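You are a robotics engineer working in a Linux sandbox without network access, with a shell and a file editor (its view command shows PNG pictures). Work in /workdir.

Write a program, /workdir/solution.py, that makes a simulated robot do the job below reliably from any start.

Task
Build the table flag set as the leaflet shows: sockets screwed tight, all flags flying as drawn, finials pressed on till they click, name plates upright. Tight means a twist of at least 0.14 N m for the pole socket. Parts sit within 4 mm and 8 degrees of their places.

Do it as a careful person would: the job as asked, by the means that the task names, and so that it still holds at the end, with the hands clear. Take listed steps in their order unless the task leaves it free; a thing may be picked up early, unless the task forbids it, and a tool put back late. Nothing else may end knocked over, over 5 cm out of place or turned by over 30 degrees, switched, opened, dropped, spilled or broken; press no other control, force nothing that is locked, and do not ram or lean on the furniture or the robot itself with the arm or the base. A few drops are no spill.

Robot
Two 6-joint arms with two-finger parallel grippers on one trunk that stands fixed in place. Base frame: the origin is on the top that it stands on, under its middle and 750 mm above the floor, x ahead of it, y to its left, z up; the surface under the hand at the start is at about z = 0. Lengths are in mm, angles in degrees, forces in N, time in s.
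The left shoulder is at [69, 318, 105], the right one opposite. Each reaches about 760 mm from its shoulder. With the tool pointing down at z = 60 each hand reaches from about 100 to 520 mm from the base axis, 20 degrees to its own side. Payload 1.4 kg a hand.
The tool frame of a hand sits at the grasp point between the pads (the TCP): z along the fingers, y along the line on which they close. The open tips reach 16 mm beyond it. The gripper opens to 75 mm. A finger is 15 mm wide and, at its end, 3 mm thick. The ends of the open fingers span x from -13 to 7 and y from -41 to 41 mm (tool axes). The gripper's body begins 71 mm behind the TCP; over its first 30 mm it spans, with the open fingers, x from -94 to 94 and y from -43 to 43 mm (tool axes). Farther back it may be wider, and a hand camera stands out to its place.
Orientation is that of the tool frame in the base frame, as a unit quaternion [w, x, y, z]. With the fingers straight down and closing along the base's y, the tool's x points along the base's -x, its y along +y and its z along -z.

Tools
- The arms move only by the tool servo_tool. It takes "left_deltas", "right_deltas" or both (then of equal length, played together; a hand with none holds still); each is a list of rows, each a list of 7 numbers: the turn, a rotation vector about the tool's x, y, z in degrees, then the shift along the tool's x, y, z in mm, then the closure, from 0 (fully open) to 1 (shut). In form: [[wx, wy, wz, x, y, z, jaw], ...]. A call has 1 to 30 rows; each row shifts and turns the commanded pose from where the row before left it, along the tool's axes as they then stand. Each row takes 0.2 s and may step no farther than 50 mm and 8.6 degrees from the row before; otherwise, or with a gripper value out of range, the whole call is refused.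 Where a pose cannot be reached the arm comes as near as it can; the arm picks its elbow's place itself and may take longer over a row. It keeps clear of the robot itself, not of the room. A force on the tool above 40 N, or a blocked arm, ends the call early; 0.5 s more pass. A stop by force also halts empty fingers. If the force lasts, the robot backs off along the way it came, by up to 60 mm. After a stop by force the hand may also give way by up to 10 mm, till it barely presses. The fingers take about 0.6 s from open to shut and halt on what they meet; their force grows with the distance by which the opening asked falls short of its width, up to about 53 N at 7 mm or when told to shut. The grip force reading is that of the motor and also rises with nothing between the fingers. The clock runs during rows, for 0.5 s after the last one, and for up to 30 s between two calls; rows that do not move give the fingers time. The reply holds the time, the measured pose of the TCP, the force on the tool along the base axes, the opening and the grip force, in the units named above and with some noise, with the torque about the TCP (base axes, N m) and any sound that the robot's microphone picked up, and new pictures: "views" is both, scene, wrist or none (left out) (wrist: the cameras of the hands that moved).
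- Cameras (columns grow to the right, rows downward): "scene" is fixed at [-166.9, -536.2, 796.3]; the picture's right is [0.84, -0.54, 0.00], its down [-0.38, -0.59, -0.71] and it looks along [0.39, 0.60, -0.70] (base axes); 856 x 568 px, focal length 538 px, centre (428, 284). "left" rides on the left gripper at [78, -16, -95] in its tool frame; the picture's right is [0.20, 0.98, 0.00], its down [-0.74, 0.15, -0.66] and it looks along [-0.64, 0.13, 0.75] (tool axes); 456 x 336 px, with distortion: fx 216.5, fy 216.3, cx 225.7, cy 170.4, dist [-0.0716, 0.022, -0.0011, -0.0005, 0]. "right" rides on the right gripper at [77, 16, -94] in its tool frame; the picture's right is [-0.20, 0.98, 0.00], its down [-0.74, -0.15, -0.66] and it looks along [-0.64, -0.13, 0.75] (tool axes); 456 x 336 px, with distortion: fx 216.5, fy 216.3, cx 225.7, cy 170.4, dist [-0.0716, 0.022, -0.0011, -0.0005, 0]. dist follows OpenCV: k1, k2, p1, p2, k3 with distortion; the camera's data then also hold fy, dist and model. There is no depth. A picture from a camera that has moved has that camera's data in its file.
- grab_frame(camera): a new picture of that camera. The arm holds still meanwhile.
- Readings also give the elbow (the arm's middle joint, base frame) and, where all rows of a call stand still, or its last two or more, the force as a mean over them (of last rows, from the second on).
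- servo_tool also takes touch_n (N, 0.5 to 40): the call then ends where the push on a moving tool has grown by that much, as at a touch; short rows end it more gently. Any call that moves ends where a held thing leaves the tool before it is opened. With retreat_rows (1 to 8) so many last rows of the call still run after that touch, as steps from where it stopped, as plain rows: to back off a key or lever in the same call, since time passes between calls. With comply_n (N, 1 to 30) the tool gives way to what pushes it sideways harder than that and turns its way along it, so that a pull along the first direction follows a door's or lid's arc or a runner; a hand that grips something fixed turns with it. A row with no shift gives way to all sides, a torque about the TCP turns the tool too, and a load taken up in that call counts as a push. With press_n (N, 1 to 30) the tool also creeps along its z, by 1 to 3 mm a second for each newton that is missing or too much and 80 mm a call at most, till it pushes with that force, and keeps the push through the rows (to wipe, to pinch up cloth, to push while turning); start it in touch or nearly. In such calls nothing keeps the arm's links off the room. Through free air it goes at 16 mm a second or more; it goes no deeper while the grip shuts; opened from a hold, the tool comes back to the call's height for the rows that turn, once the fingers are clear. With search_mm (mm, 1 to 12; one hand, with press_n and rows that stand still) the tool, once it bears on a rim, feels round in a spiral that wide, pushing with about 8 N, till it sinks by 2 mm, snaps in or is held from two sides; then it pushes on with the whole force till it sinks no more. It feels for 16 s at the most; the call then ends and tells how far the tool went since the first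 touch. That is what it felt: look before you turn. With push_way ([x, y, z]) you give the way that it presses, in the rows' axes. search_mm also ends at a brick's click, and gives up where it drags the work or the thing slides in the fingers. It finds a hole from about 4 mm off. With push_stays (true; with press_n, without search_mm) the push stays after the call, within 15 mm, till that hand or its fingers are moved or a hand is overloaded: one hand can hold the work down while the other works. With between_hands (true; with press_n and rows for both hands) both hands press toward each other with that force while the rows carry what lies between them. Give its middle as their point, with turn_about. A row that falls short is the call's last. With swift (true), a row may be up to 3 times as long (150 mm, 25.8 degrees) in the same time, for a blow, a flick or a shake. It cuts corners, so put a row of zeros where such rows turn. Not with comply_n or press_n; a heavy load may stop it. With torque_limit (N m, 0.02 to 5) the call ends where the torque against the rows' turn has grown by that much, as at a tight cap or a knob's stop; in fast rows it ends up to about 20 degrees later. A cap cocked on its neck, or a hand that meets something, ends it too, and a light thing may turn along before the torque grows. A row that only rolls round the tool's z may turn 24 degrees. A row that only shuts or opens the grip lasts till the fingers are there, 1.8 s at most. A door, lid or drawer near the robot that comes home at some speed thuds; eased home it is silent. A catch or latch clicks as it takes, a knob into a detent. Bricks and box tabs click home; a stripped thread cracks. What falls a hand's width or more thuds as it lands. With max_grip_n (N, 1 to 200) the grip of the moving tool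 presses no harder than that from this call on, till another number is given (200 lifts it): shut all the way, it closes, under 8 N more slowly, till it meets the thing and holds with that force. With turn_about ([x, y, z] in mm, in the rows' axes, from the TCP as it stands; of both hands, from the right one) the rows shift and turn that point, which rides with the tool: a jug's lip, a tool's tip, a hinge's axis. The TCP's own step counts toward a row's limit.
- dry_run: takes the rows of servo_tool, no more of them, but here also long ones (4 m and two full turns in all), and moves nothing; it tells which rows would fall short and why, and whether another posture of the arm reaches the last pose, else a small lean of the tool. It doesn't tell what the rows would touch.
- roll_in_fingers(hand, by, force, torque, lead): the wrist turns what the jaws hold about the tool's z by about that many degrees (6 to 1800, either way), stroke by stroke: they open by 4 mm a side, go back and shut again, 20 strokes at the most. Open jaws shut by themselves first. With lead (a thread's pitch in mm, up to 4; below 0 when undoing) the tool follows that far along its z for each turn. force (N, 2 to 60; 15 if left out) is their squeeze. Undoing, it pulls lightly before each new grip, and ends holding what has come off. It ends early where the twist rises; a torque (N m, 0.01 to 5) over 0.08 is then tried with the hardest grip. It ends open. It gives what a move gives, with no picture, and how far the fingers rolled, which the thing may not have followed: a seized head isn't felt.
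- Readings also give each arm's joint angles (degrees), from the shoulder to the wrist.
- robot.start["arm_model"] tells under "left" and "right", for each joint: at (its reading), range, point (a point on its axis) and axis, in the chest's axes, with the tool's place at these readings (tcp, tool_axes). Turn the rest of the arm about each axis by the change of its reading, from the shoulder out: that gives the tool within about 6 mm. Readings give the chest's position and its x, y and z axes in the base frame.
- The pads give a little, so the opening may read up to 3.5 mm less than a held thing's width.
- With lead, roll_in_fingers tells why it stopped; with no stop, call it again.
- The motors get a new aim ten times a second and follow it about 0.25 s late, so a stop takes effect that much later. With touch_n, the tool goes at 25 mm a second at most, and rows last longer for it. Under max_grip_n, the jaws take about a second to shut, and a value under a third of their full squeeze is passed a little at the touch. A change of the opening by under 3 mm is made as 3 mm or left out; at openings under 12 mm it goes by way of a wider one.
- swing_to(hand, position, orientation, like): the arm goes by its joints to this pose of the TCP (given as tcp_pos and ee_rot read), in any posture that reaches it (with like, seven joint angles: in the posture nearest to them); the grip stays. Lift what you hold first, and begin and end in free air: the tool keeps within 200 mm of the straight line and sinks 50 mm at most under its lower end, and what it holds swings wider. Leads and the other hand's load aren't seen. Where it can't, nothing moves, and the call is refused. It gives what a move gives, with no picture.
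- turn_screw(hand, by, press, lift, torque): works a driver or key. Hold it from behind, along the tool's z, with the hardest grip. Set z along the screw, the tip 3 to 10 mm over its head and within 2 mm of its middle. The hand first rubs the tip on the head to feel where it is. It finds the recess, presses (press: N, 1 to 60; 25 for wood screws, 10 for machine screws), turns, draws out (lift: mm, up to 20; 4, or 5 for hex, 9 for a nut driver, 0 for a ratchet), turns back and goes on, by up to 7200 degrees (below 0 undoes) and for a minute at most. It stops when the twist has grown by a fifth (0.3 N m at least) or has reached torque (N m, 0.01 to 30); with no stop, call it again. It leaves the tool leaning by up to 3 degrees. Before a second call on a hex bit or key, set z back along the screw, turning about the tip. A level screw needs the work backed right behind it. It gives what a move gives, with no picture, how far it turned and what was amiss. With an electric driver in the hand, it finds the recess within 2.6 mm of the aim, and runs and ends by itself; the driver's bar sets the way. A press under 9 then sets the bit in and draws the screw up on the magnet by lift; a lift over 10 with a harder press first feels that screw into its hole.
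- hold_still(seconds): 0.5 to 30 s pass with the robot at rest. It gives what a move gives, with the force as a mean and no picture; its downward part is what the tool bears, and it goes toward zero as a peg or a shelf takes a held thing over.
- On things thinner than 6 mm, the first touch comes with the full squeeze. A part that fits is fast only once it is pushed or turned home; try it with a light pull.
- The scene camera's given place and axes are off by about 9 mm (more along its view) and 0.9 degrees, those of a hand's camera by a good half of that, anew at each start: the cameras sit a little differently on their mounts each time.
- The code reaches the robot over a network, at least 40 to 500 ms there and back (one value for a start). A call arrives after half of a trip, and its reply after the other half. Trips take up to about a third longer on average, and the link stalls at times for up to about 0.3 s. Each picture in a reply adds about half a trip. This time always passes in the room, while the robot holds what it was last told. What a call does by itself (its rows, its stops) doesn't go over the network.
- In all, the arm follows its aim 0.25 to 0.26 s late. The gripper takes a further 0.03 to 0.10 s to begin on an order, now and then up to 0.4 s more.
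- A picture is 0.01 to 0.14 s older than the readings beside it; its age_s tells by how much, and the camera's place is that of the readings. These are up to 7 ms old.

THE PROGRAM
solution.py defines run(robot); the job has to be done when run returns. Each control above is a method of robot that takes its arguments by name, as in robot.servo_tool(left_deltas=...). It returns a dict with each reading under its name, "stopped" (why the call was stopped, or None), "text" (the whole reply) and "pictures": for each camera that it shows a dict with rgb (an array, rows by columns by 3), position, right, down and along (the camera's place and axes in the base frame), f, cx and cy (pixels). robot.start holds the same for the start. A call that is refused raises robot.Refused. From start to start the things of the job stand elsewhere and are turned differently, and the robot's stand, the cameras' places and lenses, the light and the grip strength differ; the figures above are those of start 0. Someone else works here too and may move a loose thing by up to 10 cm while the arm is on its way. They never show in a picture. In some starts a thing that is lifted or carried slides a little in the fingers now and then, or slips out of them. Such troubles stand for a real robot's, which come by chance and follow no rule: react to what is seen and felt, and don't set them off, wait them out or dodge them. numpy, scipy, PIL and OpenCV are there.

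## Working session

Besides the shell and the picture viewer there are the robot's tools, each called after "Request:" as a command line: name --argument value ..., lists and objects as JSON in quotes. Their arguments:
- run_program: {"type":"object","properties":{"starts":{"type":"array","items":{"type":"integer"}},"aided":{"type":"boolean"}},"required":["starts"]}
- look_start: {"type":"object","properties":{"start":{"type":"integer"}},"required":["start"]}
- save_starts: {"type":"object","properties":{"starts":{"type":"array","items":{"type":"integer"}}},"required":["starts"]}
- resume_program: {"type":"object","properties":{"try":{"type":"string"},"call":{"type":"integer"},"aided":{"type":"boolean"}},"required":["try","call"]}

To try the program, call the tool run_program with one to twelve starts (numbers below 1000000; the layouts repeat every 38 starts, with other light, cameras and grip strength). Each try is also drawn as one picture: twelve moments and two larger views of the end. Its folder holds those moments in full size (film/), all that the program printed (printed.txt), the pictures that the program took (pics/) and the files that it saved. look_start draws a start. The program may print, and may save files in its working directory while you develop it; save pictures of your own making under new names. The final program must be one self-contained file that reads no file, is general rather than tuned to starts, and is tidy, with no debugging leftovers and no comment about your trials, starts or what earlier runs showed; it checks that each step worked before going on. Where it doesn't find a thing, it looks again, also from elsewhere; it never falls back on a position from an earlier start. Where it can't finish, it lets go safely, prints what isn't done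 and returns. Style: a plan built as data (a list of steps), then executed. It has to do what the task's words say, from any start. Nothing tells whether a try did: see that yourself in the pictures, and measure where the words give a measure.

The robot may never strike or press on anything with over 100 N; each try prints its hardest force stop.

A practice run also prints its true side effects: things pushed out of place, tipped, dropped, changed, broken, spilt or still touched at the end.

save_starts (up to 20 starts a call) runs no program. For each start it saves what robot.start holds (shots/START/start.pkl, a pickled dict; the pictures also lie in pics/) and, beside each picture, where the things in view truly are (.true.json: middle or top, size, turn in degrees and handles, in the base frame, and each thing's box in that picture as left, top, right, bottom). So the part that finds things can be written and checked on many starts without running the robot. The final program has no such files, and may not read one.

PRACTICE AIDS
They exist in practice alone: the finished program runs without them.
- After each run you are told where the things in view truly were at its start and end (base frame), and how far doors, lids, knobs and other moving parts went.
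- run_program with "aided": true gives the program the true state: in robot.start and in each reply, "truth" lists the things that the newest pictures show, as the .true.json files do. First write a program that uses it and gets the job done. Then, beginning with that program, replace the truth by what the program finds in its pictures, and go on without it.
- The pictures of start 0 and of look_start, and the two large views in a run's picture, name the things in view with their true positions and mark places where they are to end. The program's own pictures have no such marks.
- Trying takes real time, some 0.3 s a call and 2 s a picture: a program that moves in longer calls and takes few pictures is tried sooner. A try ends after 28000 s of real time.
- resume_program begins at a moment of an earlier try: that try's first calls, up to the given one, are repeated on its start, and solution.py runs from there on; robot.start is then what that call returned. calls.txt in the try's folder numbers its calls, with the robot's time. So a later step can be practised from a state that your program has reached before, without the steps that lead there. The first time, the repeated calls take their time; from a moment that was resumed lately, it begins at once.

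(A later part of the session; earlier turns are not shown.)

```bash
cd /workdir && diff -r src src_043 && echo same; sed -n 290,534p src/l_handling.py
```

```text
same
        costs[free] += room_costs(space, tools[free], POKE_RISE) / paths.shape[1]
    return (costs.min(), pose(paths[costs.argmin(), 0, :3, :3])) if len(costs) else (np.inf, None)


def poke(arm, tools):
    """Comes down to the first pose of a path, pushes along it, and leaves upward."""
    arm.glide(tools[0], 6)
    arm.follow(arm.postures(tools[1:]))
    print("    pushed", offset(arm.tool, tools[-1]))
    arm.glide(shift(*(6 * unit(tools[-2, :3, 3] - tools[-1, :3, 3]) + 2 * UP)) @ arm.tool, 4)
    arm.glide(shift(z=POKE_RISE) @ arm.tool, 8)
    withdraw(arm, 22)


def best_shove(cell, errand):
    """An arm, a path of its tool and the way that a lying thing then goes, for a push to where it is easier to take."""
    thing, others, choices = errand.thing, cell.others(errand.thing), []
    body = carry(thing.pose, thing.kind.solids[0].corners)
    middle, top, height = body.mean(0), body[:, Z].max(), np.ptp(body[:, Z])
    points = np.pad(np.concatenate([thing.kind.corners, thing.kind.balls[:, :3]]), ((0, 0), (0, 1)))
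    for face in turn(Z, np.arange(0, 360, 20)):
        way = face[:3, Y]
        slides = pose(position=np.outer(np.linspace(0, SHOVE, 8), way))
        gaps = gap_to_things(moved_balls(shift(z=3) @ slides @ thing.pose, points), others)
        if gaps.min() < min(gaps[0], 1) - 0.7:
            continue
        behind, found = ((middle - body) @ way).max(), []
        faces = shift(*middle[:2], top) @ face @ shift(y=np.array([-behind - 4, SHOVE - height / 2]))
        for dip, arm in itertools.product((height - 3.5, height - 7, height - 10.5), cell.free_arms()):
            if dip > 1.5 and not any(np.isfinite(cost) for cost, *_ in found if dip < height - 4):
                paths = touching_poses(faces, POKES, dip)
                tips = moved_balls(paths, SHUT_FINGERS)
                paths = paths[(gap_to_things(tips, others).min(1) > 1.5) & (gap_to_things(tips[:, 0], [thing]) > 1)]
                found.append((*best_poke(cell.space(arm, work_hand(arm, 0), [thing]), paths, 300), dip, arm) if len(paths) else (np.inf,))
        cost, *best = min(found, key=lambda choice: choice[0], default=(np.inf,))
        if np.isfinite(cost):
            posture, dip, arm = best
            shoved = Thing(thing.kind, slides[-1] @ thing.pose)
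            room = min(other.distance(shoved.middle()[None] + 20 * UP)[0] for other in others if other.kind not in (SOCKET, FINIAL))
            cost += min([14] + [costs.min() for *_, costs in holds(cell, errand, shoved)]) - min(room, 70) / 12 + (height - dip) / 4 + cell.rng.random()
            first, last = touching_poses(faces, posture[None], dip)[0]
            choices.append((cost, arm, nudge(first, offset(last, first) * np.r_[0, eased(14)][:, None]), slides[-1]))
            print("      shove", heading(face, Y), cost, arm.name, dip, room)
    return min(choices, key=lambda choice: choice[0])[1:] if choices else None


def shove(cell, errand, views):
    """Pushes a thing that no hand gets round to where there is more room; tells whether a finger got to it."""
    thing, choice = errand.thing, best_shove(cell, errand)
    if not choice:
        return False
    (arm, tools, slide), before = choice, thing.middle()
    print("    shove", arm.name, before, slide[:3, 3], 180 - lean(tools[0]))
    cell.go(arm, arm.postures(shift(z=POKE_RISE) @ tools[0]), 0)
    confirm(cell, thing, arm.look(), views)
    tools = shift(*thing.middle() - before) @ tools
    arm.line_up(shift(z=14) @ tools[0], -UP, 1.5, 2)
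    thing.pose, thing.missed = slide @ thing.pose, ()
    poke(arm, tools)
    return True


# ---------------------------------------------------------------- getting a part into the right grip

@dataclass
class Errand:
    """A thing that is to get to a goal.

    move(arm, grips, grasps, costs) gives the cheapest Move there, or None. rests are the ways to leave the thing
    on the table between two grips, from the last to the first: its pose, and the leans at which it may be let go."""
    thing: Thing
    grips: tuple
    rise: float
    move: callable
    rests: tuple = ()


LIFT, LOW_LIFT = 35.0, 20.0
LYING_LEANS = (0, -11, 10, -22, 20)


def holds(cell, errand, thing):
    """The ways in which the thing is held or could be taken, as (arm, grips, grasps, costs)."""
    arm = cell.holder(thing)
    if arm:
        return [(arm, arm.grips, arm.grasp[None], np.zeros(1))]
    rise = errand.rise if thing is errand.thing else LIFT
    options = [(arm, grips, *pick_options(cell, arm, thing, grips, rise, [errand.thing])) for arm in cell.arms for grips in errand.grips]
    return [option for option in options if len(option[2])]


def free_spots(cell, thing):
    """Places on the bare table for a thing, far apart, those with most room and nearest to the base first."""
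    room = np.min([other.distance(cell.bare + 5 * UP) for other in cell.others(thing)], 0) - min(thing.kind.size.max() / 2, 50)
    worth = np.minimum(room, 55) - 0.06 * length(cell.bare - cell.base.middle()) - 0.12 * np.abs(cell.bare[:, X] - 290)
    worth[room < 10] = -np.inf
    while np.isfinite(worth.max()):
        spot = cell.bare[worth.argmax()]
        worth[length(cell.bare - spot) < 70] = -np.inf
        yield spot


def resting_moves(cell, thing, options, rest, leans, drop=0.5):
    """Moves that leave a thing on the table in a certain way, at one free spot after the other."""
    is_round = abs(thing.kind.size[X] - thing.kind.size[Y]) < 1
    upright = is_round and lean(rest) < 10
    spins = np.arange(0, 360, 15) if is_round and not upright and cell.holder(thing) else [0]
    riders = cell.holder(thing).riders if cell.holder(thing) else {}
    corners = np.concatenate([thing.kind.corners] + [carry(at, rider.kind.corners) for rider, at in riders.items()])
    for spot in itertools.islice(free_spots(cell, thing), 8):
        for yaws in np.split(np.arange(0, 360, 15), 1 if upright else 4):
            yaw, tilt, spin = grid(yaws, leans, spins)
            goals = shift(*spot) @ turn(Z, yaw) @ turn(Y, tilt) @ rest @ turn(Z, spin)
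            goals[:, 2, 3] += drop - carry(goals, corners)[..., 2].min(1)
            free = gap_to_things(moved_balls(shift(z=12) @ goals, thing.kind.balls), cell.others(thing)) > 9
            move = cheapest(cheapest_move(cell, arm, thing, grips, grasps, costs, goals[free], (tilt[free] / 12) ** 2, LIFT)
                            for arm, grips, grasps, costs in options)
            if move:
                move.resting = shift(*spot) @ turn(Z, yaw[np.abs(goals - move.goal).sum((1, 2)).argmin()]) @ rest
                yield move


def next_move(cell, errand, thing, stops):
    """The first move of a cheap way to the goal with at most so many stops on the table, at the cost of the whole way."""
    options = holds(cell, errand, thing)
    found = [cheapest(errand.move(*option) for option in options)]
    for later, (rest, leans) in enumerate(errand.rests[:stops] if options else ()):
        if any(found):
            break
        for move in itertools.islice(resting_moves(cell, errand.thing, options, rest, leans), 8):
            onward = next_move(cell, errand, Thing(thing.kind, move.resting), later)
            if onward:
                move.cost += onward.cost + 3
                found.append(move)
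            if len(found) > (3 if thing is errand.thing else 1):
                break
    return cheapest(found)


def easiest(cell, errands):
    """Of the errands for parts that are all alike, the one whose part is in hand, or else the one that costs least."""
    def cost(errand):
        move = next_move(cell, errand, errand.thing, len(errand.rests))
        return (move.cost if move else 50) + 6 * errand.thing.tries

    errands = [errand for errand in errands if cell.holder(errand.thing)] or errands
    return min(errands, key=cost) if len(errands) > 1 else errands[0]


def any_grip(arm, grips, grasps, costs):
    """The move of an errand that has no goal but to get the thing into a hand."""
    return Move(costs.min(), arm, grips, grasps[costs.argmin()], np.eye(4)) if len(costs) else None


def best_meeting(cell, giver, errand, away):
    """A posture in which an arm holds out a thing that it carries, and the other arm's move with it, which begins with a shift away."""
    thing, taker, count, found = errand.thing, cell.other(giver), 4000, []
    carried, tools = giver.load()[thing], pose(Rotation.random(count, cell.rng).as_matrix())
    tools[:, :3, 3] = cell.rng.uniform((200, -60, 140), (380, 60, 280), (count, 3)) - tools[:, :3, :3] @ carry(carried, [thing.kind.middle])[0]
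    tools, costs = cheap_first(tools, reach_costs(giver, tools, 0) + 2 * giver.side * tools[:, Y, Z] + 2 * cell.rng.random(count), 300)
    for tool, cost in list(zip(*cheap_first(tools, np.where(cell.space(giver).clearance(giver.solve(tools)) > 20, costs, np.inf), 80))):
        for grips in errand.grips:
            space = cell.space(taker, gripper_balls(taker.side, grips.opening), [thing], giver.solve(tool))
            takes = tool @ carried @ np.array([grips.tools, shift(*away) @ grips.tools])
            free, costs = cheap_first(np.arange(len(grips.tools)), grips.costs + reach_costs(taker, takes[0], 0) + reach_costs(taker, takes[1], 0), 100)
            for some in takes:
                free, costs = cheap_first(free, costs + room_costs(space, some[free], 0), 100)
            move = errand.move(taker, grips, grips.tools[free], cost + costs)
            found += [(giver.solve(tool), move)] * bool(move)
        if len(found) > 20:
            break
    if not found:
        raise Trouble(f"both hands don't get to the {thing.kind.name}")
    return min(found, key=lambda meeting: meeting[1].cost)


def meet(cell, giver, errand, away=(0, 0, 0)):
    """Has the other hand grip a thing that one hand carries; that one is then busy holding it still."""
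    thing, (posture, move) = errand.thing, best_meeting(cell, giver, errand, away)
    print("    meet", giver.name, move.cost, move.grips.width, move.grasp[:3, 3])
    cell.go(giver, posture)
    check_grip(giver)
    cell.busy, taker = giver, move.arm
    views = [cell.look_at(thing.middle(), 190, skip=[thing], elevation=35)]
    views.append(cell.look_at(thing.middle(), 190, skip=[thing], apart_from=views, elevation=35))
    cell.go(taker, taker.postures(thing.pose @ move.grasp @ shift(z=-APPROACH)), move.grips.opening)
    views = [view.behind(giver) for view in views + [taker.look()]]
    seen = max((fit_thing(thing.kind, start, views, cell.others(thing), (5, 5, 5, 4, 4, 4))
                for start in (thing.pose, best_shift(thing.kind.drawn, thing.pose, views, 14))), key=lambda seen: seen.score)
    print(f"    offered {seen.score:.2f} {seen.support:.2f}", offset(seen.pose, thing.pose))
    if not seen.support > 0.5:
        raise Trouble(f"the {thing.kind.name} is not where the {giver.name} hand holds it out")
    thing.pose = seen.pose
    take_hold(taker, thing, move)


def hand_over(cell, giver):
    """Of two hands that grip the same load, has the busy one let go and leave."""
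    let_go(giver)
    withdraw(giver, 50)
    cell.busy = cell.other(giver)
    cell.park(giver)
    cell.busy = None
    check_grip(cell.other(giver))


def fetch(cell, kind, errand_for, k):
    """Gets a part of a kind into a hand, if need be by way of the table, so that it can go to place k; gives that move."""
    for arm in cell.arms:
        if arm.held is not None and arm.held.kind is not kind:
            put_away(cell, arm)
    errand = easiest(cell, [errand_for(cell, thing, k) for thing in cell.loose(kind)])
    thing = errand.thing
    thing.tries += 1
    helps = 0
    for _ in range(12):
        holder = cell.holder(thing)
        if not holder:
            views = locate(cell, thing)
            thing.pose = squared_up(thing.pose) if kind in (SOCKET, FINIAL, POLE) else thing.pose
        move = next_move(cell, errand, thing, len(errand.rests))
        if (not move or len(thing.missed) > 1) and not holder and helps < 5 and (kind in (SOCKET, FINIAL) or lean(thing.pose) > 45):
            helps += 1
            if shove(cell, errand, views) or lay_down_pole(cell, thing):
                continue
        if not move:
            raise Trouble(f"no way is found to move the {kind.name}")
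        print(f"    move: {move.arm.name} cost {move.cost:.1f} w {move.grips.width} grasp at", move.grasp[:3, 3], f"tilt {180 - lean(move.grasp):.0f} goal", move.goal[:3, 3], f"lean {lean(move.goal):.0f}")
        if not holder:
            pick(cell, thing, move, views, errand.rise)
        elif move.resting is None:
            return move
        else:
            set_down(cell, move, LIFT)
    raise Trouble(f"the {kind.name} can't be got into a fit grip")


def put_away(cell, arm):
    """Leaves what a hand holds on the table: in a way in which it rests, or else as it hangs from the fingers."""
    kind, options = arm.held.kind, [(arm, arm.grips, arm.grasp[None], np.zeros(1))]
    hanging = shift(z=10) @ pose((turn(Y, np.array([120, 240, 150, 210, 180])) @ inverse(arm.grasp))[:, :3, :3]) @ shift(*-kind.middle)
    for drop, rest in (*itertools.product((0.5, 5, 12), kind.rests[:0:-1] if kind is POLE else kind.rests[::-1]), *itertools.product((2, 15, 35), hanging)):
        for move in resting_moves(cell, arm.held, options, rest, LYING_LEANS, drop):
            return set_down(cell, move, LIFT)
    raise Trouble(f"there is no place to leave the {kind.name}")
```

```bash
cd /workdir && cat src/i_cell.py src/r_plates.py
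```

```text
# ---------------------------------------------------------------- the work cell

# Joint angles of the left arm; the right arm takes them mirrored.
PARKED = (30, -25, 85, 70, 0, 0)
SURVEY = ((42, -41, 109, 82, 9, 39), (63, -22, 107, 71, -5, 91), (2, -12, 104, 81, -37, 80), (-57, -21, 107, 74, -23, 103),
          (-35, 22, 62, 62, 15, 35), (-35, -25, 105, 75, 0, -15), (-66, 34, 34, 76, -41, -102), (-50, 1, 121, -13, -29, -101),
          (-62, -3, 92, 60, -6, -100), (-56, -33, 105, 79, -2, -93), (0, -35, 105, 80, 0, 0), (5, 5, 80, 66, -8, -30),
          (9, -11, 102, 80, 34, -104), (70, -16, 111, 72, 46, -97))
MAST = obstacle("mast", [Solid([(x + dx, y, z) for x, z in ((0, 0), (0, 80), (-330, 620)) for dx in (-45, 45) for y in (-45, 45)])])
FEET = [obstacle("arm foot", [box((-40, 40), (-102, 102), (0, 20))], shift(60, 300 * side)) for side in SIDES.values()]
UNSEEN = obstacle("room not yet seen", [box((215, 600), (130, 900), (0, 185)), box((140, 600), (-900, 900), (0, 120)),
                                     Solid([(x, y, z) for y in (-500, 600) for x, z in ((455, 0), (540, 330), (800, 0), (800, 330))])])


def mirrored(posture, side):
    return np.array(posture, float) * (side, 1, 1, 1, side, side)


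class Cell:
    """Both arms and what is known to stand around them."""

    def __init__(self, robot):
        self.robot = robot
        self.arms = [Arm(robot, name) for name in SIDES]
        self.things = [MAST, *FEET, UNSEEN]
        self.busy, self.views, self.bare = None, [], None
        self.zones = []  # room that the arms keep out of for the time being
        self.mounted = {}  # the parts that are on the base, by their kind and place
        self.lost, self.troubles = set(), 0  # the things that seem to have moved; the troubles of the step at hand
        self.rng = np.random.default_rng(1)

    def other(self, arm):
        return self.arms[1 - self.arms.index(arm)]

    def space(self, arm, hand=None, skip=(), beside=None):
        """The arm's room once the other arm is parked, unless that one is busy where it is, or is taken to be in the posture beside."""
        other = self.other(arm)
        things = [thing for thing in self.things + self.zones if thing not in (*skip, *arm.load(), *other.load())]
        if beside is None:
            beside = other.joints if other is self.busy else mirrored(PARKED, other.side)
        return Space(arm, things, other, beside, arm.hand(max(arm.width, arm.opening)) if hand is None else hand, skip)

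    def free_arms(self):
        return [arm for arm in self.arms if arm.held is None]

    def holder(self, thing):
        return next((arm for arm in self.arms if arm.held is thing), None)

    def all(self, *kinds):
        return [thing for thing in self.things if thing.kind in kinds]

    @property
    def base(self):
        return self.all(BASE)[0]

    def loose(self, *kinds):
        """The parts of these kinds that are not yet on the base."""
        return [thing for thing in self.all(*kinds) if thing not in self.mounted.values()]

    def others(self, *but):
        return [thing for thing in self.things if thing not in but and thing is not UNSEEN]

    def park(self, arm):
        posture = mirrored(PARKED, arm.side)
        if np.abs(arm.joints - posture).max() > 7:
            self.take_route(arm, self.space(arm, beside=self.other(arm).joints), posture)

    def go(self, arm, posture, opening=None):
        """Takes an arm to a posture through free air. The fingers go to the opening on the way; where room is short, they travel narrow."""
        if self.other(arm) is not self.busy:
            self.park(self.other(arm))
        if opening is None or abs(opening - arm.width) < 3:
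            return self.take_route(arm, self.space(arm), posture, opening)
        both = self.space(arm, np.concatenate([arm.hand(max(opening, arm.width)), arm.hand(min(opening, arm.width))[:2 * len(FINGER_BALLS)]]))
        if both.clearance([arm.joints, posture]).min() > 10:
            return self.take_route(arm, both, posture, opening)
        if opening < arm.width:
            arm.set_opening(opening)
        self.take_route(arm, self.space(arm), posture)
        if opening != arm.opening:
            arm.set_opening(opening)

    def take_route(self, arm, space, posture, opening=None):
        """Moves an arm by a free way. One that has lost its aim gets into the open first; where it won't follow, the way is planned anew."""
        for _ in range(6):
            if space.clearance(arm.joints)[0] > 8:
                arm.renew_aim(200)
            stops = space.route(arm.joints, posture)
            if stops is None:
                break
            if arm.stale == np.inf:
                line = np.linspace(arm.joints, stops[0], 30)
                stops = [line[np.r_[space.clearance(line[:-1]) > 11, True].argmax()]]
            arm.opening = arm.opening if opening is None else opening
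            if arm.travel(stops) and np.allclose(stops[-1], posture):
                return
        raise Trouble(f"the {arm.name} arm finds no free way")

    def rise(self, arm):
        """Takes an arm straight up out of whatever stands round it, before anything has been seen."""
        start = arm.tool
        outward = np.cross(unit((start[:3, 3] - arm.build.root[:3, 3]) * (1, 1, 0)), UP)
        tools = np.array([nudge(start, np.r_[(z - start[2, 3]) * UP, outward * np.interp(z, (start[2, 3], 145, 250), (0, 3, 36))])
                          for z in np.linspace(start[2, 3], 250, 9)[1:]])
        path = arm.solve(tools)
        arm.opening = OPENING
        arm.follow(path[np.isfinite(path).all(1)])
        arm.renew_aim()

    def calibrate(self):
        """Looks round with both hands, finds how the arms truly stand, and gives the points of the room that were matched."""
        for arm in self.arms:
            self.rise(arm)
        views = []
        for arm in self.arms:
            own = []
            for posture in SURVEY:
                self.go(arm, mirrored(posture, arm.side))
                own.append(arm.look())
            arm.build = Build(arm.side, find_mount(arm.side, own))
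            for view in own:
                arm.place_view(view)
            views += own
        builds, points, miss = fit_builds([arm.build for arm in self.arms], views)
        print(f"arms calibrated on {len(points)} points, {miss:.2f} pixels off")
        for arm, build in zip(self.arms, builds):
            arm.build = build
            arm.gains = table_gains([arm.place_view(view) for view in views if view.side == arm.side])
        self.views = views
        self.change_frame(np.eye(4))
        return points

    def change_frame(self, change, things=()):
        for arm in self.arms:
            arm.build.root = change @ arm.build.root
            for view in self.views:
                if view.side == arm.side:
                    arm.place_view(view)
        for thing in things:
            thing.pose = change @ thing.pose

    def sight_lines(self, eyes, point, skip=()):
        """Which of the eyes have a free line of sight to the point."""
        free, pieces = np.ones(len(eyes), bool), [piece for thing in self.others(*skip) for piece in thing.pieces()]
        if self.busy:
            pieces += gripper_pieces(self.busy.tool, self.busy.width)
            balls = np.concatenate([self.busy.body(self.busy.joints), moved_balls(self.busy.tool, gripper_balls(self.busy.side, 0)[2 * len(FINGER_BALLS):])])
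            for share in np.linspace(0.2, 1, 9):
                free &= (length((point + share * (eyes - point))[:, None] - balls[:, :3]) > balls[:, 3] + 12).all(1)
        for solid, T in pieces:
            start = carry(inverse(T), [point])[0]
            if solid.distance(start) > 1:
                free &= solid.entry(start, carry(inverse(T), eyes) - start) > 1
        return free

    def look_at(self, point, distance, skip=(), apart_from=(), square_to=None, elevation=55, rate=None):
        """A picture of a point from about that distance, from another side than some views, or square to a direction.

        rate(arm, postures) gives further costs."""
        choices = []
        for arm in [arm for arm in self.arms if arm is not self.busy]:
            count = 6000 if rate else 1500
            swing = np.degrees(np.arctan2(*(point - arm.build.root[:3, 3])[1::-1]))
            pitch, tip, roll, out, across, farther = self.rng.uniform((75, -65, -110, -75, -25, 0.85), (205, 65, 110, -35, 25, 1.5), (count, 6)).T
            tools = turn(Z, swing) @ turn(Y, pitch) @ turn(X, tip) @ turn(Z, roll)
            eye = arm.build.camera[:3, 3]
            ways = unit(np.column_stack([out, across * 0.6, np.full(count, 45.0)]) + (45, 0, 0) - eye)
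            rays = np.einsum("nij,nj->ni", tools[:, :3, :3], ways)
            eyes = point - rays * distance * farther[:, None]
            tools[:, :3, 3] = eyes - tools[:, :3, :3] @ eye
            postures = arm.solve(tools)
            costs = (np.abs(postures - arm.joints).max(1) / 60 + 3 * np.abs(farther - 1)
                     + np.abs(np.degrees(np.arcsin(-rays[:, 2])) - elevation) / 25)
            for view in apart_from:
                costs += 4 * ramp(rays @ unit(point - view.camera[:3, 3]), 0.6, 1)
            if square_to is not None:
                costs += 6 * (rays @ unit(square_to)) ** 2
            good = np.flatnonzero((arm.leeway(postures) > 3) & self.sight_lines(eyes, point, skip))
            if rate and len(good):
                costs[good] += rate(arm, postures[good])
            good = cheap_first(good, costs[good], 250)[0]
            if len(good):
                good = good[self.space(arm, None if arm.held else arm.hand(OPENING)).clearance(postures[good]) > TRAVEL_MARGIN]
            choices += [(costs[k], arm, postures[k]) for k in good[:2]]
        for _, arm, posture in sorted(choices, key=lambda choice: choice[0]):
            try:
                self.go(arm, posture, None if arm.held else OPENING)
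                return arm.look()
            except Trouble as trouble:
                print(trouble)
        raise Unseen("no camera gets to see the place")


def table_gains(views):
    """The factors that make the table top neutral grey in one camera's pictures."""
    spots = np.column_stack(grid(np.arange(110, 450, 12), np.arange(-600, 600, 12), [0]))
    colours = np.concatenate([sample(view.rgb, pixels[None])[0] for view in views
                              for pixels in [to_pixels(carry(inverse(view.camera), spots))]]).astype(float)
    colours = colours[(colours.min(1) > 70) & (colours[:, 2] > 0.78 * colours[:, 0])]
    return 150 / np.median(colours, 0)


# ---------------------------------------------------------------- name plates

PLATE_GRIPS = Grips(PLATES[0], 3.8, 18, 45, lambda x, height, tilt, depth: (x / 25) ** 2 + (tilt / 50) ** 2,
                    (-28, -14, 0, 14, 28), [25], (0, 180), np.arange(-80, 81, 10), [8])
EDGE_GRIPS = Grips(PLATES[0], 34.2, 48, 30, lambda x, height, tilt, depth: np.where(height * tilt > 0, 8, np.inf) + ((abs(height) - 28) / 8) ** 2 + abs(abs(tilt) - 90) / 7 + (depth - 13.6) / 2,
                   [0], both_ways((21, 27, 33)), (0, 180), both_ways(range(76, 105, 7)), (13.6, 14.4, 15.2), shift(z=17.1) @ turn(X, 90) @ turn(Y, 90), press=2.5)
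PLATE_SEATED = 22.0
PLATE_END = 45.0
DIP, PROUD, LOOSE = 7.0, 5.3, 8.0  # degrees: a plate's first corner goes ahead; its other corner rests on the slot's end; it leans on the slot's side
LEVELLING = ((1.5, 4, DIP), (2.5, 4, 4), (3, 4, 1), (4, 3, -1, 2), (4, 2, -1, -2), (7, 0, 0))  # force, mm on toward the slot's end, dip and yaw


def plate_errand(cell, plate, k):
    back, half_turn = grid((0, 2, 4), (0, 180))
    goals = seat(cell, SLOTS[k], SLOT_TOP) @ turn(X, back) @ shift(z=PLATE_SEATED - SLOT_TOP) @ turn(Z, half_turn)

    def move(arm, grips, grasps, costs):
        if grips is EDGE_GRIPS:
            return any_grip(arm, grips, grasps, costs)
        return cheapest_move(cell, arm, plate, grips, grasps, costs, goals, (back / 6) ** 2, LIFT)

    return Errand(plate, (PLATE_GRIPS, EDGE_GRIPS), LIFT, move, [(plate.kind.rests[0], [0])])


def fetch_plate(cell, k):
    """Gets a name plate into a fit grip. One that lies flat is lifted by its edges, and the other hand takes it by its faces."""
    plate = cell.all(PLATES[k])[0]
    errand = plate_errand(cell, plate, k)
    if not next_move(cell, errand, plate, 0):
        fly_flag(cell, 2 * k, 15, 50)  # its cloth may be in the hand's way; the last step swings it home
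    move = fetch(cell, plate.kind, plate_errand, k)
    if move.grips is PLATE_GRIPS:
        return move
    meet(cell, move.arm, Errand(plate, [PLATE_GRIPS], 0, lambda *option: errand.move(*option) or any_grip(*option[:3], option[3] + 10)))
    hand_over(cell, move.arm)
    return fetch_plate(cell, k)


def dipped(level, end, along, dip, yaw=0):
    """A plate's level pose, shifted toward one of its ends (1 or -1) and turned round its corner there."""
    return level @ shift(end * (PLATE_END + along)) @ turn(Z, yaw) @ turn(Y, end * dip) @ shift(-end * PLATE_END)


def level_plate(arm, level, end, slide):
    """Slides the dipped corner of the held plate against the slot's end and lets the other one down; tells whether the hand got down."""
    def corner():
        return carry(inverse(level) @ arm.held.pose, [(end * PLATE_END, 0, 0)])[0]

    level = level @ shift(y=corner()[Y])
    push(arm, 0, shift(z=2) @ dipped(level, end, slide, DIP) @ arm.grasp)
    reached = end * corner()[X] - PLATE_END
    print("    slid", slide, reached, corner())
    for force, along, *angles in LEVELLING:
        push(arm, force, dipped(level, end, reached + along, *angles) @ arm.grasp, max_grip_n=20)
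        print("    pushed to", (force, along, *angles), corner() - (end * PLATE_END, 0, 0), offset(level, arm.held.pose)[3:], arm.width)
    proud = (arm.tool - level @ arm.grasp)[Z, 3]
    push(arm, 0)
    return proud < 3


def plate_stance(cell, plate, view):
    """Looks at a plate in its slot from the side, too. Gives the end that is lower (0 if none is) and its lean, or None if it doesn't show there."""
    point = plate.middle()
    views = [view, by_base(cell, cell.look_at(point, 180, skip=[plate], square_to=plate.pose[:3, X], elevation=30), point)]
    stances = list(itertools.product((0, 1, -1), (0, LOOSE, -LOOSE)))
    supports = np.nan_to_num([fit_thing(plate.kind, dipped(plate.pose @ turn(X, back), end, 0, PROUD), views, cell.others(plate),
                                        (1.2, 1.2, 0.8, 0.7, 0.7, 0.7), (3, 2, 2)).support + 0.04 * (end == 0) + 0.04 * (back == 0) for end, back in stances])
    print("    stances", (100 * supports).round().astype(int), "way", unit(views[1].camera[:3, 3] - point) @ plate.pose[:3, :3])
    return stances[supports.argmax()] if supports.max() > 0.65 else None


def stand_plate(cell, k):
    """Stands a name plate in its slot, one corner first. If it then isn't level and upright, it is taken again and set right."""
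    if (PLATES[k], k) in cell.mounted:
        return check_seat(cell, PLATES[k], k)
    move = fetch_plate(cell, k)
    arm, plate, level = move.arm, move.arm.held, inverse(cell.base.pose) @ move.goal
    end = np.sign((arm.grasp @ arm.build.camera)[X, 3])
    move.goal = dipped(move.goal, end, -8, DIP)
    Insertion(cell, move, cell.base, SLOT_TOP - PLATE_SEATED, (5, 1.3), 6).run()
    for slide in (6, 9, 12, 12):
        if not level_plate(arm, cell.base.pose @ level, end, slide):
            continue
        let_go(arm)
        released = arm.tool
        plate.pose, cell.mounted[plate.kind, k] = seat(cell, SLOTS[k], PLATE_SEATED) @ turn(Z, 180 * (level[X, X] < 0)), plate
        withdraw(arm)
        view = arm.look()
        sight_base(cell, [view], plate.middle())
        released, stance = inverse(cell.base.pose) @ released, plate_stance(cell, plate, view)
        if stance is None:
            return check_seat(cell, plate.kind, k)
        lower_end, back = stance
        if not lower_end and (not back or slide > 9):
            return
        del cell.mounted[plate.kind, k]
        cell.go(arm, arm.postures(cell.base.pose @ released @ shift(z=-APPROACH)), 26)
        sight_base(cell, [arm.look()], plate.middle())
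        plate.pose = dipped(cell.base.pose @ level, lower_end, 0, PROUD)
        take_hold(arm, plate, Move(0, arm, PLATE_GRIPS, inverse(plate.pose) @ cell.base.pose @ released, plate.pose))
        level, end = level @ turn(X, -0.4 * back), lower_end or end
    raise Trouble(f"the {plate.kind.name} doesn't go down into its slot")
```

```bash
cd /workdir && cat src/p_flags.py src/q_finials.py src/s_plan.py
```

```text
# ---------------------------------------------------------------- flags

SLEEVE_GRIPS = Grips(FLAGS[0], 14.6, 28, 20, lambda x, height, tilt, depth: ((height - 30) / 20) ** 2 + ((abs(tilt) - 65) / 50) ** 2 + ((depth - 6) / 7) ** 2,
                     [0], (22, 36, 48), ROUND, both_ways(range(30, 151, 10)), (4, 9), rolls=True)
PINCH_GRIPS = Grips(FLAGS[0], 14.6, 22, 20, lambda x, height, tilt, depth: 8 / np.maximum(overhang(tilt, depth), 0.1) + ((height - 30) / 20) ** 2 + ((abs(tilt) - 90) / 16) ** 2,
                    [0], (18, 30, 42), both_ways([*range(52, 73, 4), *range(108, 129, 4)]), both_ways(range(70, 111, 10)), np.arange(11.5, 16, 0.7), press=2.5, rolls=True)
CLOTH_GRIPS = Grips(FLAGS[0], 1.2, 18, 20, lambda x, height, tilt, depth: 1 + ((x - 30) / 35) ** 2 + ((abs(tilt) - 55) / 60) ** 2,
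                    (25, 50, 78), (14, 30, 46), (0, 180), np.arange(-170, 171, 10), (8,))
FLAG_END_GRIPS = Grips(FLAGS[0], 60, 72, 15, lambda x, height, tilt, depth: 2 + ((depth - 8) / 7) ** 2,
                       [0], [0], (0, 180), np.arange(-180, 180, 7.5), (6, 9.5, 12), shift(z=30) @ turn(X, 90))
FLAG_GRIPS = (SLEEVE_GRIPS, PINCH_GRIPS, CLOTH_GRIPS, FLAG_END_GRIPS)
FLAG_RESTS = tuple((lying, (0, -10, 10)) for lying in FLAGS[0].rests[1:])
CLOTH_TOP = COLLAR_TOP + 58
PULL, TUGS, ROCKING = 70.0, (8, 16, 23, 29), 16.0  # the room, the forces and the degrees to and fro for drawing one flag from another


def free_swing(cell, flag, k):
    """The angles from the base's x, to either side, at which a flag can hang on its pole and still be swung home."""
    angles = np.arange(0, 360, 10)
    balls = moved_balls(seat(cell, STUDS[k], COLLAR_TOP) @ turn(Z, angles), flag.kind.balls)
    free = gap_to_things(balls, cell.others(flag, cell.mounted[POLE, k])) > 2
    return np.r_[0, angles[1:][np.cumprod(free[1:]) > 0], -angles[1:][np.cumprod(free[:0:-1]) > 0]]


def flag_errand(cell, flag, k):
    yaws = np.unique(wrap(free_swing(cell, flag, k)))
    goals = seat(cell, STUDS[k], COLLAR_TOP) @ turn(Z, yaws)
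    cloths = [obstacle("cloth", other.kind.solids[1:], other.pose) for other in cell.all(*FLAGS) if other in cell.mounted.values()]
    gaps = gap_to_things(moved_balls(goals, flag.kind.balls[flag.kind.balls[:, X] > 10]), cloths)
    goal_costs = (yaws != 0) * (1 + np.abs(yaws) / 70 + 8 * ramp(gaps, 16, 3))

    def move(arm, grips, grasps, costs):
        return None if grips is FLAG_END_GRIPS else cheapest_move(cell, arm, flag, grips, grasps, costs, goals, goal_costs, POLE_TOP - COLLAR_TOP + 17)

    return Errand(flag, FLAG_GRIPS, 40, move, FLAG_RESTS)


def covered(cell, flag):
    """Whether another loose flag lies on this one."""
    others = [other for other in cell.loose(*FLAGS) if other is not flag]
    rising = moved_balls(shift(z=np.array([10, 20, 30])) @ flag.pose, flag.kind.balls)
    return not cell.holder(flag) and gap_to_things(rising, others).min() < -0.5


def wedging(poses, other):
    """How deep the cloth of a flag at these poses is in the sleeve of another, or the other's cloth in its sleeve."""
    cloth, relative = np.column_stack(grid(np.linspace(7, 91, 22), [0], np.linspace(2, 58, 15))), inverse(other.pose) @ poses
    return -np.min([FLAGS[0].solids[0].distance(carry(T, cloth)).min(-1) for T in (relative, inverse(relative))], 0)


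def stuck_to(flag, flags, depth=2.5):
    return [other for other in flags if other is not flag and wedging(flag.pose, other) > depth]


def junction(flag, other):
    """Where two flags are stuck together, as a frame whose y is square to the cloth that sticks in a sleeve."""
    spots = np.column_stack(grid(np.linspace(7, 91, 43), [0], np.linspace(2, 58, 29)))
    gaps = [FLAGS[0].solids[0].distance(carry(inverse(two.pose) @ one.pose, spots)) for one, two in ((flag, other), (other, flag))]
    cloth, gaps = min(zip((flag, other), gaps), key=lambda pair: np.sort(pair[1])[:20].sum())
    return cloth.pose @ shift(*spots[gaps < max(gaps.min(), 0) + 1].mean(0))


def way_out(flag, other, handy=np.zeros(3)):
    """The direction, in a flag's frame and along the cloth that is stuck, in which it soon comes free of another; best near a handy one."""
    ways = (junction(flag, other) @ turn(Y, np.arange(0, 360, 10)))[:, :3, X]
    stuck = wedging(pose(position=ways[:, None] * np.arange(100, -1, -4)[:, None]) @ flag.pose, other) > -3
    return ways[(stuck.argmax(1) + ways @ (3 * unit(flag.middle() - other.middle()) + 12 * handy)).argmax()] @ flag.pose[:3, :3]


def grip_against(way):
    """The move of an errand that wants a thing in a hand which can draw it that way, in the thing's frame, along its fingers."""
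    return lambda arm, grips, grasps, costs: any_grip(arm, grips, grasps, costs + 5 * (1 + grasps[:, :3, Z] @ way))


def tug(giver, taker, way):
    """Has two hands draw their flags apart ever harder, one of them rocking its flag; tells whether they came apart."""
    hands, joint = (giver, taker), junction(taker.held, giver.held)
    starts = [hand.tool for hand in hands]

    def bear(hand, force, tool):
        posture = hand.postures(tool)
        aim = hand.build.read_joints(posture, 0) + hand.push_offset(posture, force, way)
        hand.servo(np.linspace(hand.aim, aim, int(np.abs(aim - hand.aim).max() / 2.5) + 3)[1:])
        return offset(starts[0] @ inverse(giver.tool) @ taker.tool @ inverse(starts[1]) @ joint, joint)[:3] @ way

    for hand in hands:
        hand.set_opening(0, max_grip_n=200)
    parted = False
    try:
        for force, angle in itertools.product(TUGS, ROCKING * np.array([0, 1, -1, 1, -1, 1, -1, 0])):
            rocked = joint @ turn(Y, angle) @ inverse(joint) @ starts[1]
            if angle == 0:
                bear(giver, -force, starts[0])
            apart = bear(taker, force, rocked if taker.leeway(taker.solve(rocked)) > 0 else starts[1])
            print(f"    tug {force} {angle} apart {apart:.1f}", untwist(inverse(joint) @ starts[0] @ inverse(giver.tool) @ taker.tool @ inverse(starts[1]) @ joint), giver.force, taker.force, giver.width, taker.width)
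            if apart > 38:
                bear(giver, 0, starts[0])
                parted = bear(taker, 0, shift(*PULL * way) @ starts[1]) > PULL - 12
                break
    finally:
        for hand, start in zip(hands, starts) if not parted else ():
            bear(hand, 0, start)
    return parted


def pull_apart(cell, knot):
    """Lifts flags that are stuck together, passes them on till a hand has a firm grip on the midmost, and pulls the others off it."""
    poses, links = {flag: flag.pose for flag in knot}, {flag: len(stuck_to(flag, knot)) for flag in knot}
    first = easiest(cell, [Errand(flag, FLAG_GRIPS[:3], 40, grip_against(way_out(flag, stuck_to(flag, knot)[0]))) for flag in knot])
    arm = fetch(cell, first.thing.kind, lambda *_: first, None).arm
    while len(poses) > 1:
        arm.riders = {flag: inverse(poses[arm.held]) @ at for flag, at in poses.items() if flag is not arm.held}
        arm.set_opening(0)
        midmost, taker = links[arm.held] >= len(poses) - 1, cell.other(arm)
        flag = (min if midmost else max)(arm.riders, key=links.get)
        way = way_out(flag, arm.held, arm.tool[:3, Z])
        pulls = midmost and arm.grips is not PINCH_GRIPS
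        print("    tangle", arm.name, arm.held.kind.name, flag.kind.name, pulls, way, flag.pose[:3, :3] @ way @ arm.tool[:3, :3])
        meet(cell, arm, Errand(flag, (CLOTH_GRIPS, SLEEVE_GRIPS), 0, grip_against(way)), PULL * way * pulls)
        if not pulls:
            arm.riders, taker.riders = {}, {other: inverse(poses[flag]) @ at for other, at in poses.items() if other is not flag}
            hand_over(cell, arm)
            arm = taker
            continue
        riders, arm.riders = arm.riders, {other: at for other, at in arm.riders.items() if other is not flag}
        try:
            if not tug(arm, taker, flag.pose[:3, :3] @ way):
                raise Trouble("the flags don't come apart")
        except Trouble:
            let_go(taker)
            arm.riders = riders
            withdraw(taker, 50)
            cell.park(taker)
            raise
        del poses[flag]
        cell.busy = None
        check_grip(taker)
        put_away(cell, taker)
    put_away(cell, arm)


def untangle_flags(cell):
    flags = cell.all(*FLAGS)
    for count in range(4):
        for arm in cell.arms:
            if arm.held is not None:
                put_away(cell, arm)
        for flag in flags:
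            if count or cell.troubles or stuck_to(flag, flags, -3):
                locate(cell, flag)
        knot = [flag for flag in flags if stuck_to(flag, flags)]
        if not knot:
            return
        pull_apart(cell, knot)
    raise Trouble("the flags don't come apart")


def hang_flag(cell, k):
    flag = cell.all(FLAGS[k])[0]
    if covered(cell, flag) and not cell.troubles:
        raise Trouble(f"the {flag.kind.name} lies under another")
    move = fetch(cell, FLAGS[k], flag_errand, k)
    arm = move.arm
    print("    flag yaw", heading(inverse(cell.base.pose) @ move.goal), arm.grips.width, arm.grips.opening)
    Insertion(cell, move, Thing(BARE_TOP, seat(cell, STUDS[k], POLE_TOP)), POLE_TOP - COLLAR_TOP, (1.3, 1.3), 10).run()
    lower(arm, seat(cell, STUDS[k], COLLAR_TOP), POLE_TOP - COLLAR_TOP, 20, max_grip_n=4)
    let_go(arm)
    flag.pose, cell.mounted[flag.kind, k] = seat(cell, STUDS[k], COLLAR_TOP) @ turn(Z, heading(inverse(cell.base.pose) @ flag.pose)), flag
    withdraw(arm)


def sight_flag(cell, k):
    """Finds how a flag hangs on its pole, and gives its angle from the base's x."""
    flag, pole = cell.mounted[FLAGS[k], k], cell.mounted[POLE, k]
    hung = seat(cell, STUDS[k], COLLAR_TOP) @ turn(Z, heading(inverse(cell.base.pose) @ flag.pose))
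    views, others = [], cell.others(flag, pole)
    for count in (2, 1, 1):
        views = look_round(cell, carry(hung, [(35, 0, 40)])[0], 190, count, views, skip=[flag, pole], elevation=50)
        best = max((fit_thing(flag.kind, start, views, others, (1.5, 1.5, 1, 1.2, 1.2, 8), pivot=(0, 0, 0))
                    for start in [hung] + likely_turns(flag.kind, hung, views, np.arange(0, 360, 4))), key=lambda seen: seen.score + seen.support)
        print(f"    flag seen {best.score:.2f} {best.support:.2f}", untwist(inverse(seat(cell, STUDS[k], COLLAR_TOP)) @ best.pose))
        if best.support > 0.6:
            break
    if not best.support > 0.4:
        check_seat(cell, flag.kind, k)
        raise Trouble(f"the {flag.kind.name} is not to be seen on its pole")
    flag.pose = best.pose
    return heading(inverse(cell.base.pose) @ flag.pose)


def best_push(cell, k, start, end):
    """An arm and a path of its tool that push the cloth from one angle round to another, or else half of the way."""
    flag, axis, way = cell.mounted[FLAGS[k], k], seat(cell, STUDS[k], CLOTH_TOP), np.sign(end - start)
    axis[:2, 3] = flag.at(0, 0, 52)[:2] if abs(start) < 30 else cell.mounted[POLE, k].at(0, 0, 135)[:2]

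    def path(postures, radius, angles):
        return touching_poses(axis @ turn(Z, angles) @ shift(radius) @ turn(Z, 90 - 90 * way), postures, 13)

    choices = []
    for share, radius, arm in itertools.product((1, 0.5), (72, 55, 38), cell.free_arms()):
        if choices and share < 1:
            break
        ends = start - 12 * way, start + share * (end - start)
        space = cell.space(arm, arm.hand(0), [flag])
        space.things.append(obstacle("sleeve", flag.kind.solids[:1], flag.pose))
        cost, posture = best_poke(space, path(POKES, radius, np.linspace(*ends, int(abs(ends[1] - ends[0]) / 25) + 2)), 40)
        if np.isfinite(cost):
            angles = ends[0] + (ends[1] - ends[0]) * np.r_[0, eased(int(abs(ends[1] - ends[0]) / 3) + 3)]
            choices.append((cost + (72 - radius) / 12, arm, path(posture[None], radius, angles)[0]))
    if not choices:
        raise Trouble(f"no finger gets to the {flag.kind.name}")
    return min(choices, key=lambda choice: choice[0])[1:]


def fly_flag(cell, k, within=3, goal=0):
    """Swings a flag round its pole with a fingertip till it flies along the base, or at an angle to it; tells how many pushes that took."""
    flag, way, overshoot = cell.mounted[FLAGS[k], k], 0, 0
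    for count in range(8):
        angle, cell.zones = sight_flag(cell, k), []
        if abs(angle - goal) < max(within, 0.7 * count):
            return count
        overshoot = np.clip(overshoot + 0.8 * way * (angle - goal), -5, 5) if abs(angle - goal) < 8 else 0
        swing = free_swing(cell, flag, k)
        if abs(angle) > 90 and not swing.min() - 20 < angle < swing.max() + 20:
            angle -= np.sign(angle) * 360
        way = np.sign(goal - angle)
        arm, tools = best_push(cell, k, angle, goal - way * min(overshoot, abs(goal - angle) - 0.5))
        print("    push", arm.name, angle, 180 - lean(tools[0]), len(tools))
        cell.go(arm, arm.postures(shift(z=POKE_RISE) @ tools[0]), 0)
        poke(arm, tools)
        flag.pose = seat(cell, STUDS[k], COLLAR_TOP) @ turn(Z, goal)
        cell.zones = [obstacle("swing of the cloth", [lathe([(0, 93), (60, 93)])], flag.pose)]
    raise Trouble(f"the {flag.kind.name} doesn't stay where it is pushed")


def fit_flag(cell, k):
    if (FLAGS[k], k) not in cell.mounted:
        hang_flag(cell, k)
    fly_flag(cell, k)


def check_flags(cell):
    """Looks at every flag again, and sets right those that have been brushed aside."""
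    for _ in range(3):
        if not sum(fly_flag(cell, k, 4) for k in (2, 1, 0)):
            return
    raise Trouble("the flags don't all stay along the base")


# ---------------------------------------------------------------- finials

FINIAL_GRIPS = Grips(FINIAL, 15.2, 27, 25, lambda x, height, tilt, depth: ((height - 10) / 4) ** 2 + (tilt / 60) ** 2 + ((depth - 7) / 7) ** 2,
                     [0], (7, 9.5, 12), ROUND, np.arange(-135, 136, 7.5), (3, 6, 9.5, 11, 12.5))
FINIAL_END_GRIPS = Grips(FINIAL, 27.5, 40, 10, lambda x, height, tilt, depth: 2 + ((depth - 6) / 7) ** 2,
                         [0], [0], (0, 180), np.arange(-180, 180, 7.5), (6, 9.5, 12), shift(z=13.75) @ turn(X, 90))
FINIAL_RESTS = ((FINIAL.rests[0], (0, 8, -8, 15, -15)), (FINIAL.rests[1], LYING_LEANS))
FINIAL_SEATED = POLE_TOP - 9
PRESSES = (9, 15, 20, 24, 27, 30, 33)


def lowest_tip(grasps, width):
    """How low the fingers reach beside the part that they hold, in its frame."""
    tips = moved_balls(grasps, gripper_balls(1, width)[:2 * len(FINGER_BALLS)])
    return np.where(length(tips[..., :2]) < width / 2 + 4, tips[..., 2] - tips[..., 3], 99).min(-1)


def leaning_top(cell, k):
    """Where a pole's top is to be expected: the weight of the cloth tips it a little in its socket."""
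    return seat(cell, STUDS[k], POLE_TOP) @ shift(x=3.5)


def finial_errand(cell, finial, k):
    goals = all_round(leaning_top(cell, k) @ shift(z=FINIAL_SEATED - POLE_TOP))

    def move(arm, grips, grasps, costs):
        fit = (lean(grasps) > 97) & (lowest_tip(grasps, grips.width) > (-4.8 if arm.held is finial else -2))
        return cheapest_move(cell, arm, finial, grips, grasps[fit], costs[fit], goals, 0, LIFT, force=27)

    return Errand(finial, (FINIAL_GRIPS,), LOW_LIFT, move, FINIAL_RESTS)


def press_finial(cell, k):
    """Puts a finial on a pole and presses ever harder till it is heard to click. If it doesn't, a pole that has lain is to be turned over."""
    if (FINIAL, k) in cell.mounted:
        return
    move = fetch(cell, FINIAL, finial_errand, k)
    arm, finial = move.arm, move.arm.held
    arm.heard = ""
    Insertion(cell, move, Thing(CLAD_TOP, leaning_top(cell, k)), POLE_TOP - FINIAL_SEATED, (1.2, 1.2), 8).run()
    arm.set_opening(0, max_grip_n=200)
    entered = arm.tool[:3, 3]
    for force in PRESSES:
        if "snap" in arm.heard or length(arm.tool[:3, 3] - entered) > 16:
            break
        push(arm, force)
        print("    press", force, arm.tool[:3, 3] - entered, arm.force, arm.width, arm.heard)
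    push(arm, 0)
    if "snap" not in arm.heard:
        if cell.mounted[POLE, k].has_lain:
            pole, _ = cell.mounted.pop((POLE, k)), cell.mounted.pop((FLAGS[k], k))
            pole.pose = pole.pose @ END_FOR_END
        arm.glide(shift(z=20) @ arm.tool, 4)
        raise Trouble("the finial doesn't click")
    arm.settle(arm.solve(pose(arm.tool[:3, :3], entered - 2.5 * UP)))
    let_go(arm)
    finial.pose, cell.mounted[FINIAL, k] = leaning_top(cell, k) @ shift(z=FINIAL_SEATED - POLE_TOP), finial
    withdraw(arm)


# ---------------------------------------------------------------- the plan

@dataclass(eq=False)
class Step:
    """One piece of the job, and the kind of part and the place that it is about.

    Stages come in the leaflet's order; within a stage, the order is free."""
    stage: int
    text: str
    action: callable
    kind: Kind = None
    place: int = None
    done: bool = False
    troubles: int = 0


def make_plan():
    places = list(enumerate(("China", "office", "Germany")))
    return [Step(0, "look round", survey),
            Step(1, "find the parts", take_stock),
            Step(2, "pull apart any flags that are stuck together", untangle_flags),
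            *(Step(3, f"screw the {name} socket tight", fit_socket, SOCKET, k) for k, name in places),
            *(Step(4, f"stand the {name} pole in its socket", place_pole, POLE, k) for k, name in places),
            *(Step(5, f"fly the {name} flag", fit_flag, FLAGS[k], k) for k, name in places[::-1]),
            *(Step(6, f"press on the {name} finial", press_finial, FINIAL, k) for k, name in places),
            *(Step(7, f"stand the {kind.name} in its slot", stand_plate, kind, k) for k, kind in enumerate(PLATES)),
            Step(8, "check that all flags still fly as drawn", check_flags)]


MOST_TROUBLES = 6


def attempt(robot, text, action, *arguments):
    """Does something, and tells whether it worked."""
    try:
        action(*arguments)
        return True
    except (Trouble, robot.Refused, ArithmeticError, LookupError, ValueError) as trouble:
        print(f"{text}: {trouble}")
        return False


def back_off(cell, arm):
    """Takes a hand out of its work, the way it came, and sees what it still holds."""
    tight = cell.space(arm).clearance(arm.joints)[0] < 8
    if arm.held is not None and gripping(arm):
        if tight:
            arm.glide(shift(z=np.clip(arm.arrived[2, 3] - arm.tool[2, 3], 12, 100)) @ arm.tool, 4)
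    elif tight:
        if arm.held is None and arm.opening == 0 and arm.width > 3:
            let_go(arm)
        withdraw(arm, 30)
    if arm.held is not None:
        check_grip(arm)


def recover(cell, afresh):
    """Gets ready for another try after trouble; to begin afresh, the hands put down what they hold."""
    cell.busy, cell.zones = None, []
    for arm in cell.arms:
        attempt(cell.robot, "back off", back_off, cell, arm)
    for thing in list(cell.lost):
        seats = [place for place, part in cell.mounted.items() if part is thing]
        attempt(cell.robot, f"find the {thing.kind.name}", *((check_seat, cell, *seats[0]) if seats else (find_again, cell, thing)))
    cell.lost.clear()
    for arm in cell.arms:
        if arm.held is not None and afresh(arm.held):
            attempt(cell.robot, "put the part down", put_away, cell, arm)


def open_steps(cell, steps):
    """The steps still to do, the next one first. A part that has left its seat opens its step again."""
    held = [arm.held.kind for arm in cell.arms if arm.held]
    return sorted((step for step in steps if not step.done or step.kind and (step.kind, step.place) not in cell.mounted),
                  key=lambda step: (step.stage, step.kind not in held, step.troubles))


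def carry_out(cell, steps):
    while (step := next(iter(open_steps(cell, steps)), None)) and step.troubles < MOST_TROUBLES:
        cell.troubles = step.troubles
        step.done = attempt(cell.robot, step.text, step.action, cell, *[step.place] * bool(step.kind))
        if not step.done:
            step.troubles += 1
            recover(cell, lambda part: step.troubles % 2 == 0 and part.kind in (SOCKET, FINIAL, *FLAGS))


def clear_hands(cell):
    recover(cell, lambda part: True)
    for arm in cell.arms:
        attempt(cell.robot, "park", cell.park, arm)


def run(robot):
    cell, steps = Cell(robot), make_plan()
    carry_out(cell, steps)
    clear_hands(cell)
    left = [step.text for step in open_steps(cell, steps)]
    print("not done: " + "; ".join(left) if left else "the flag set is built")
```

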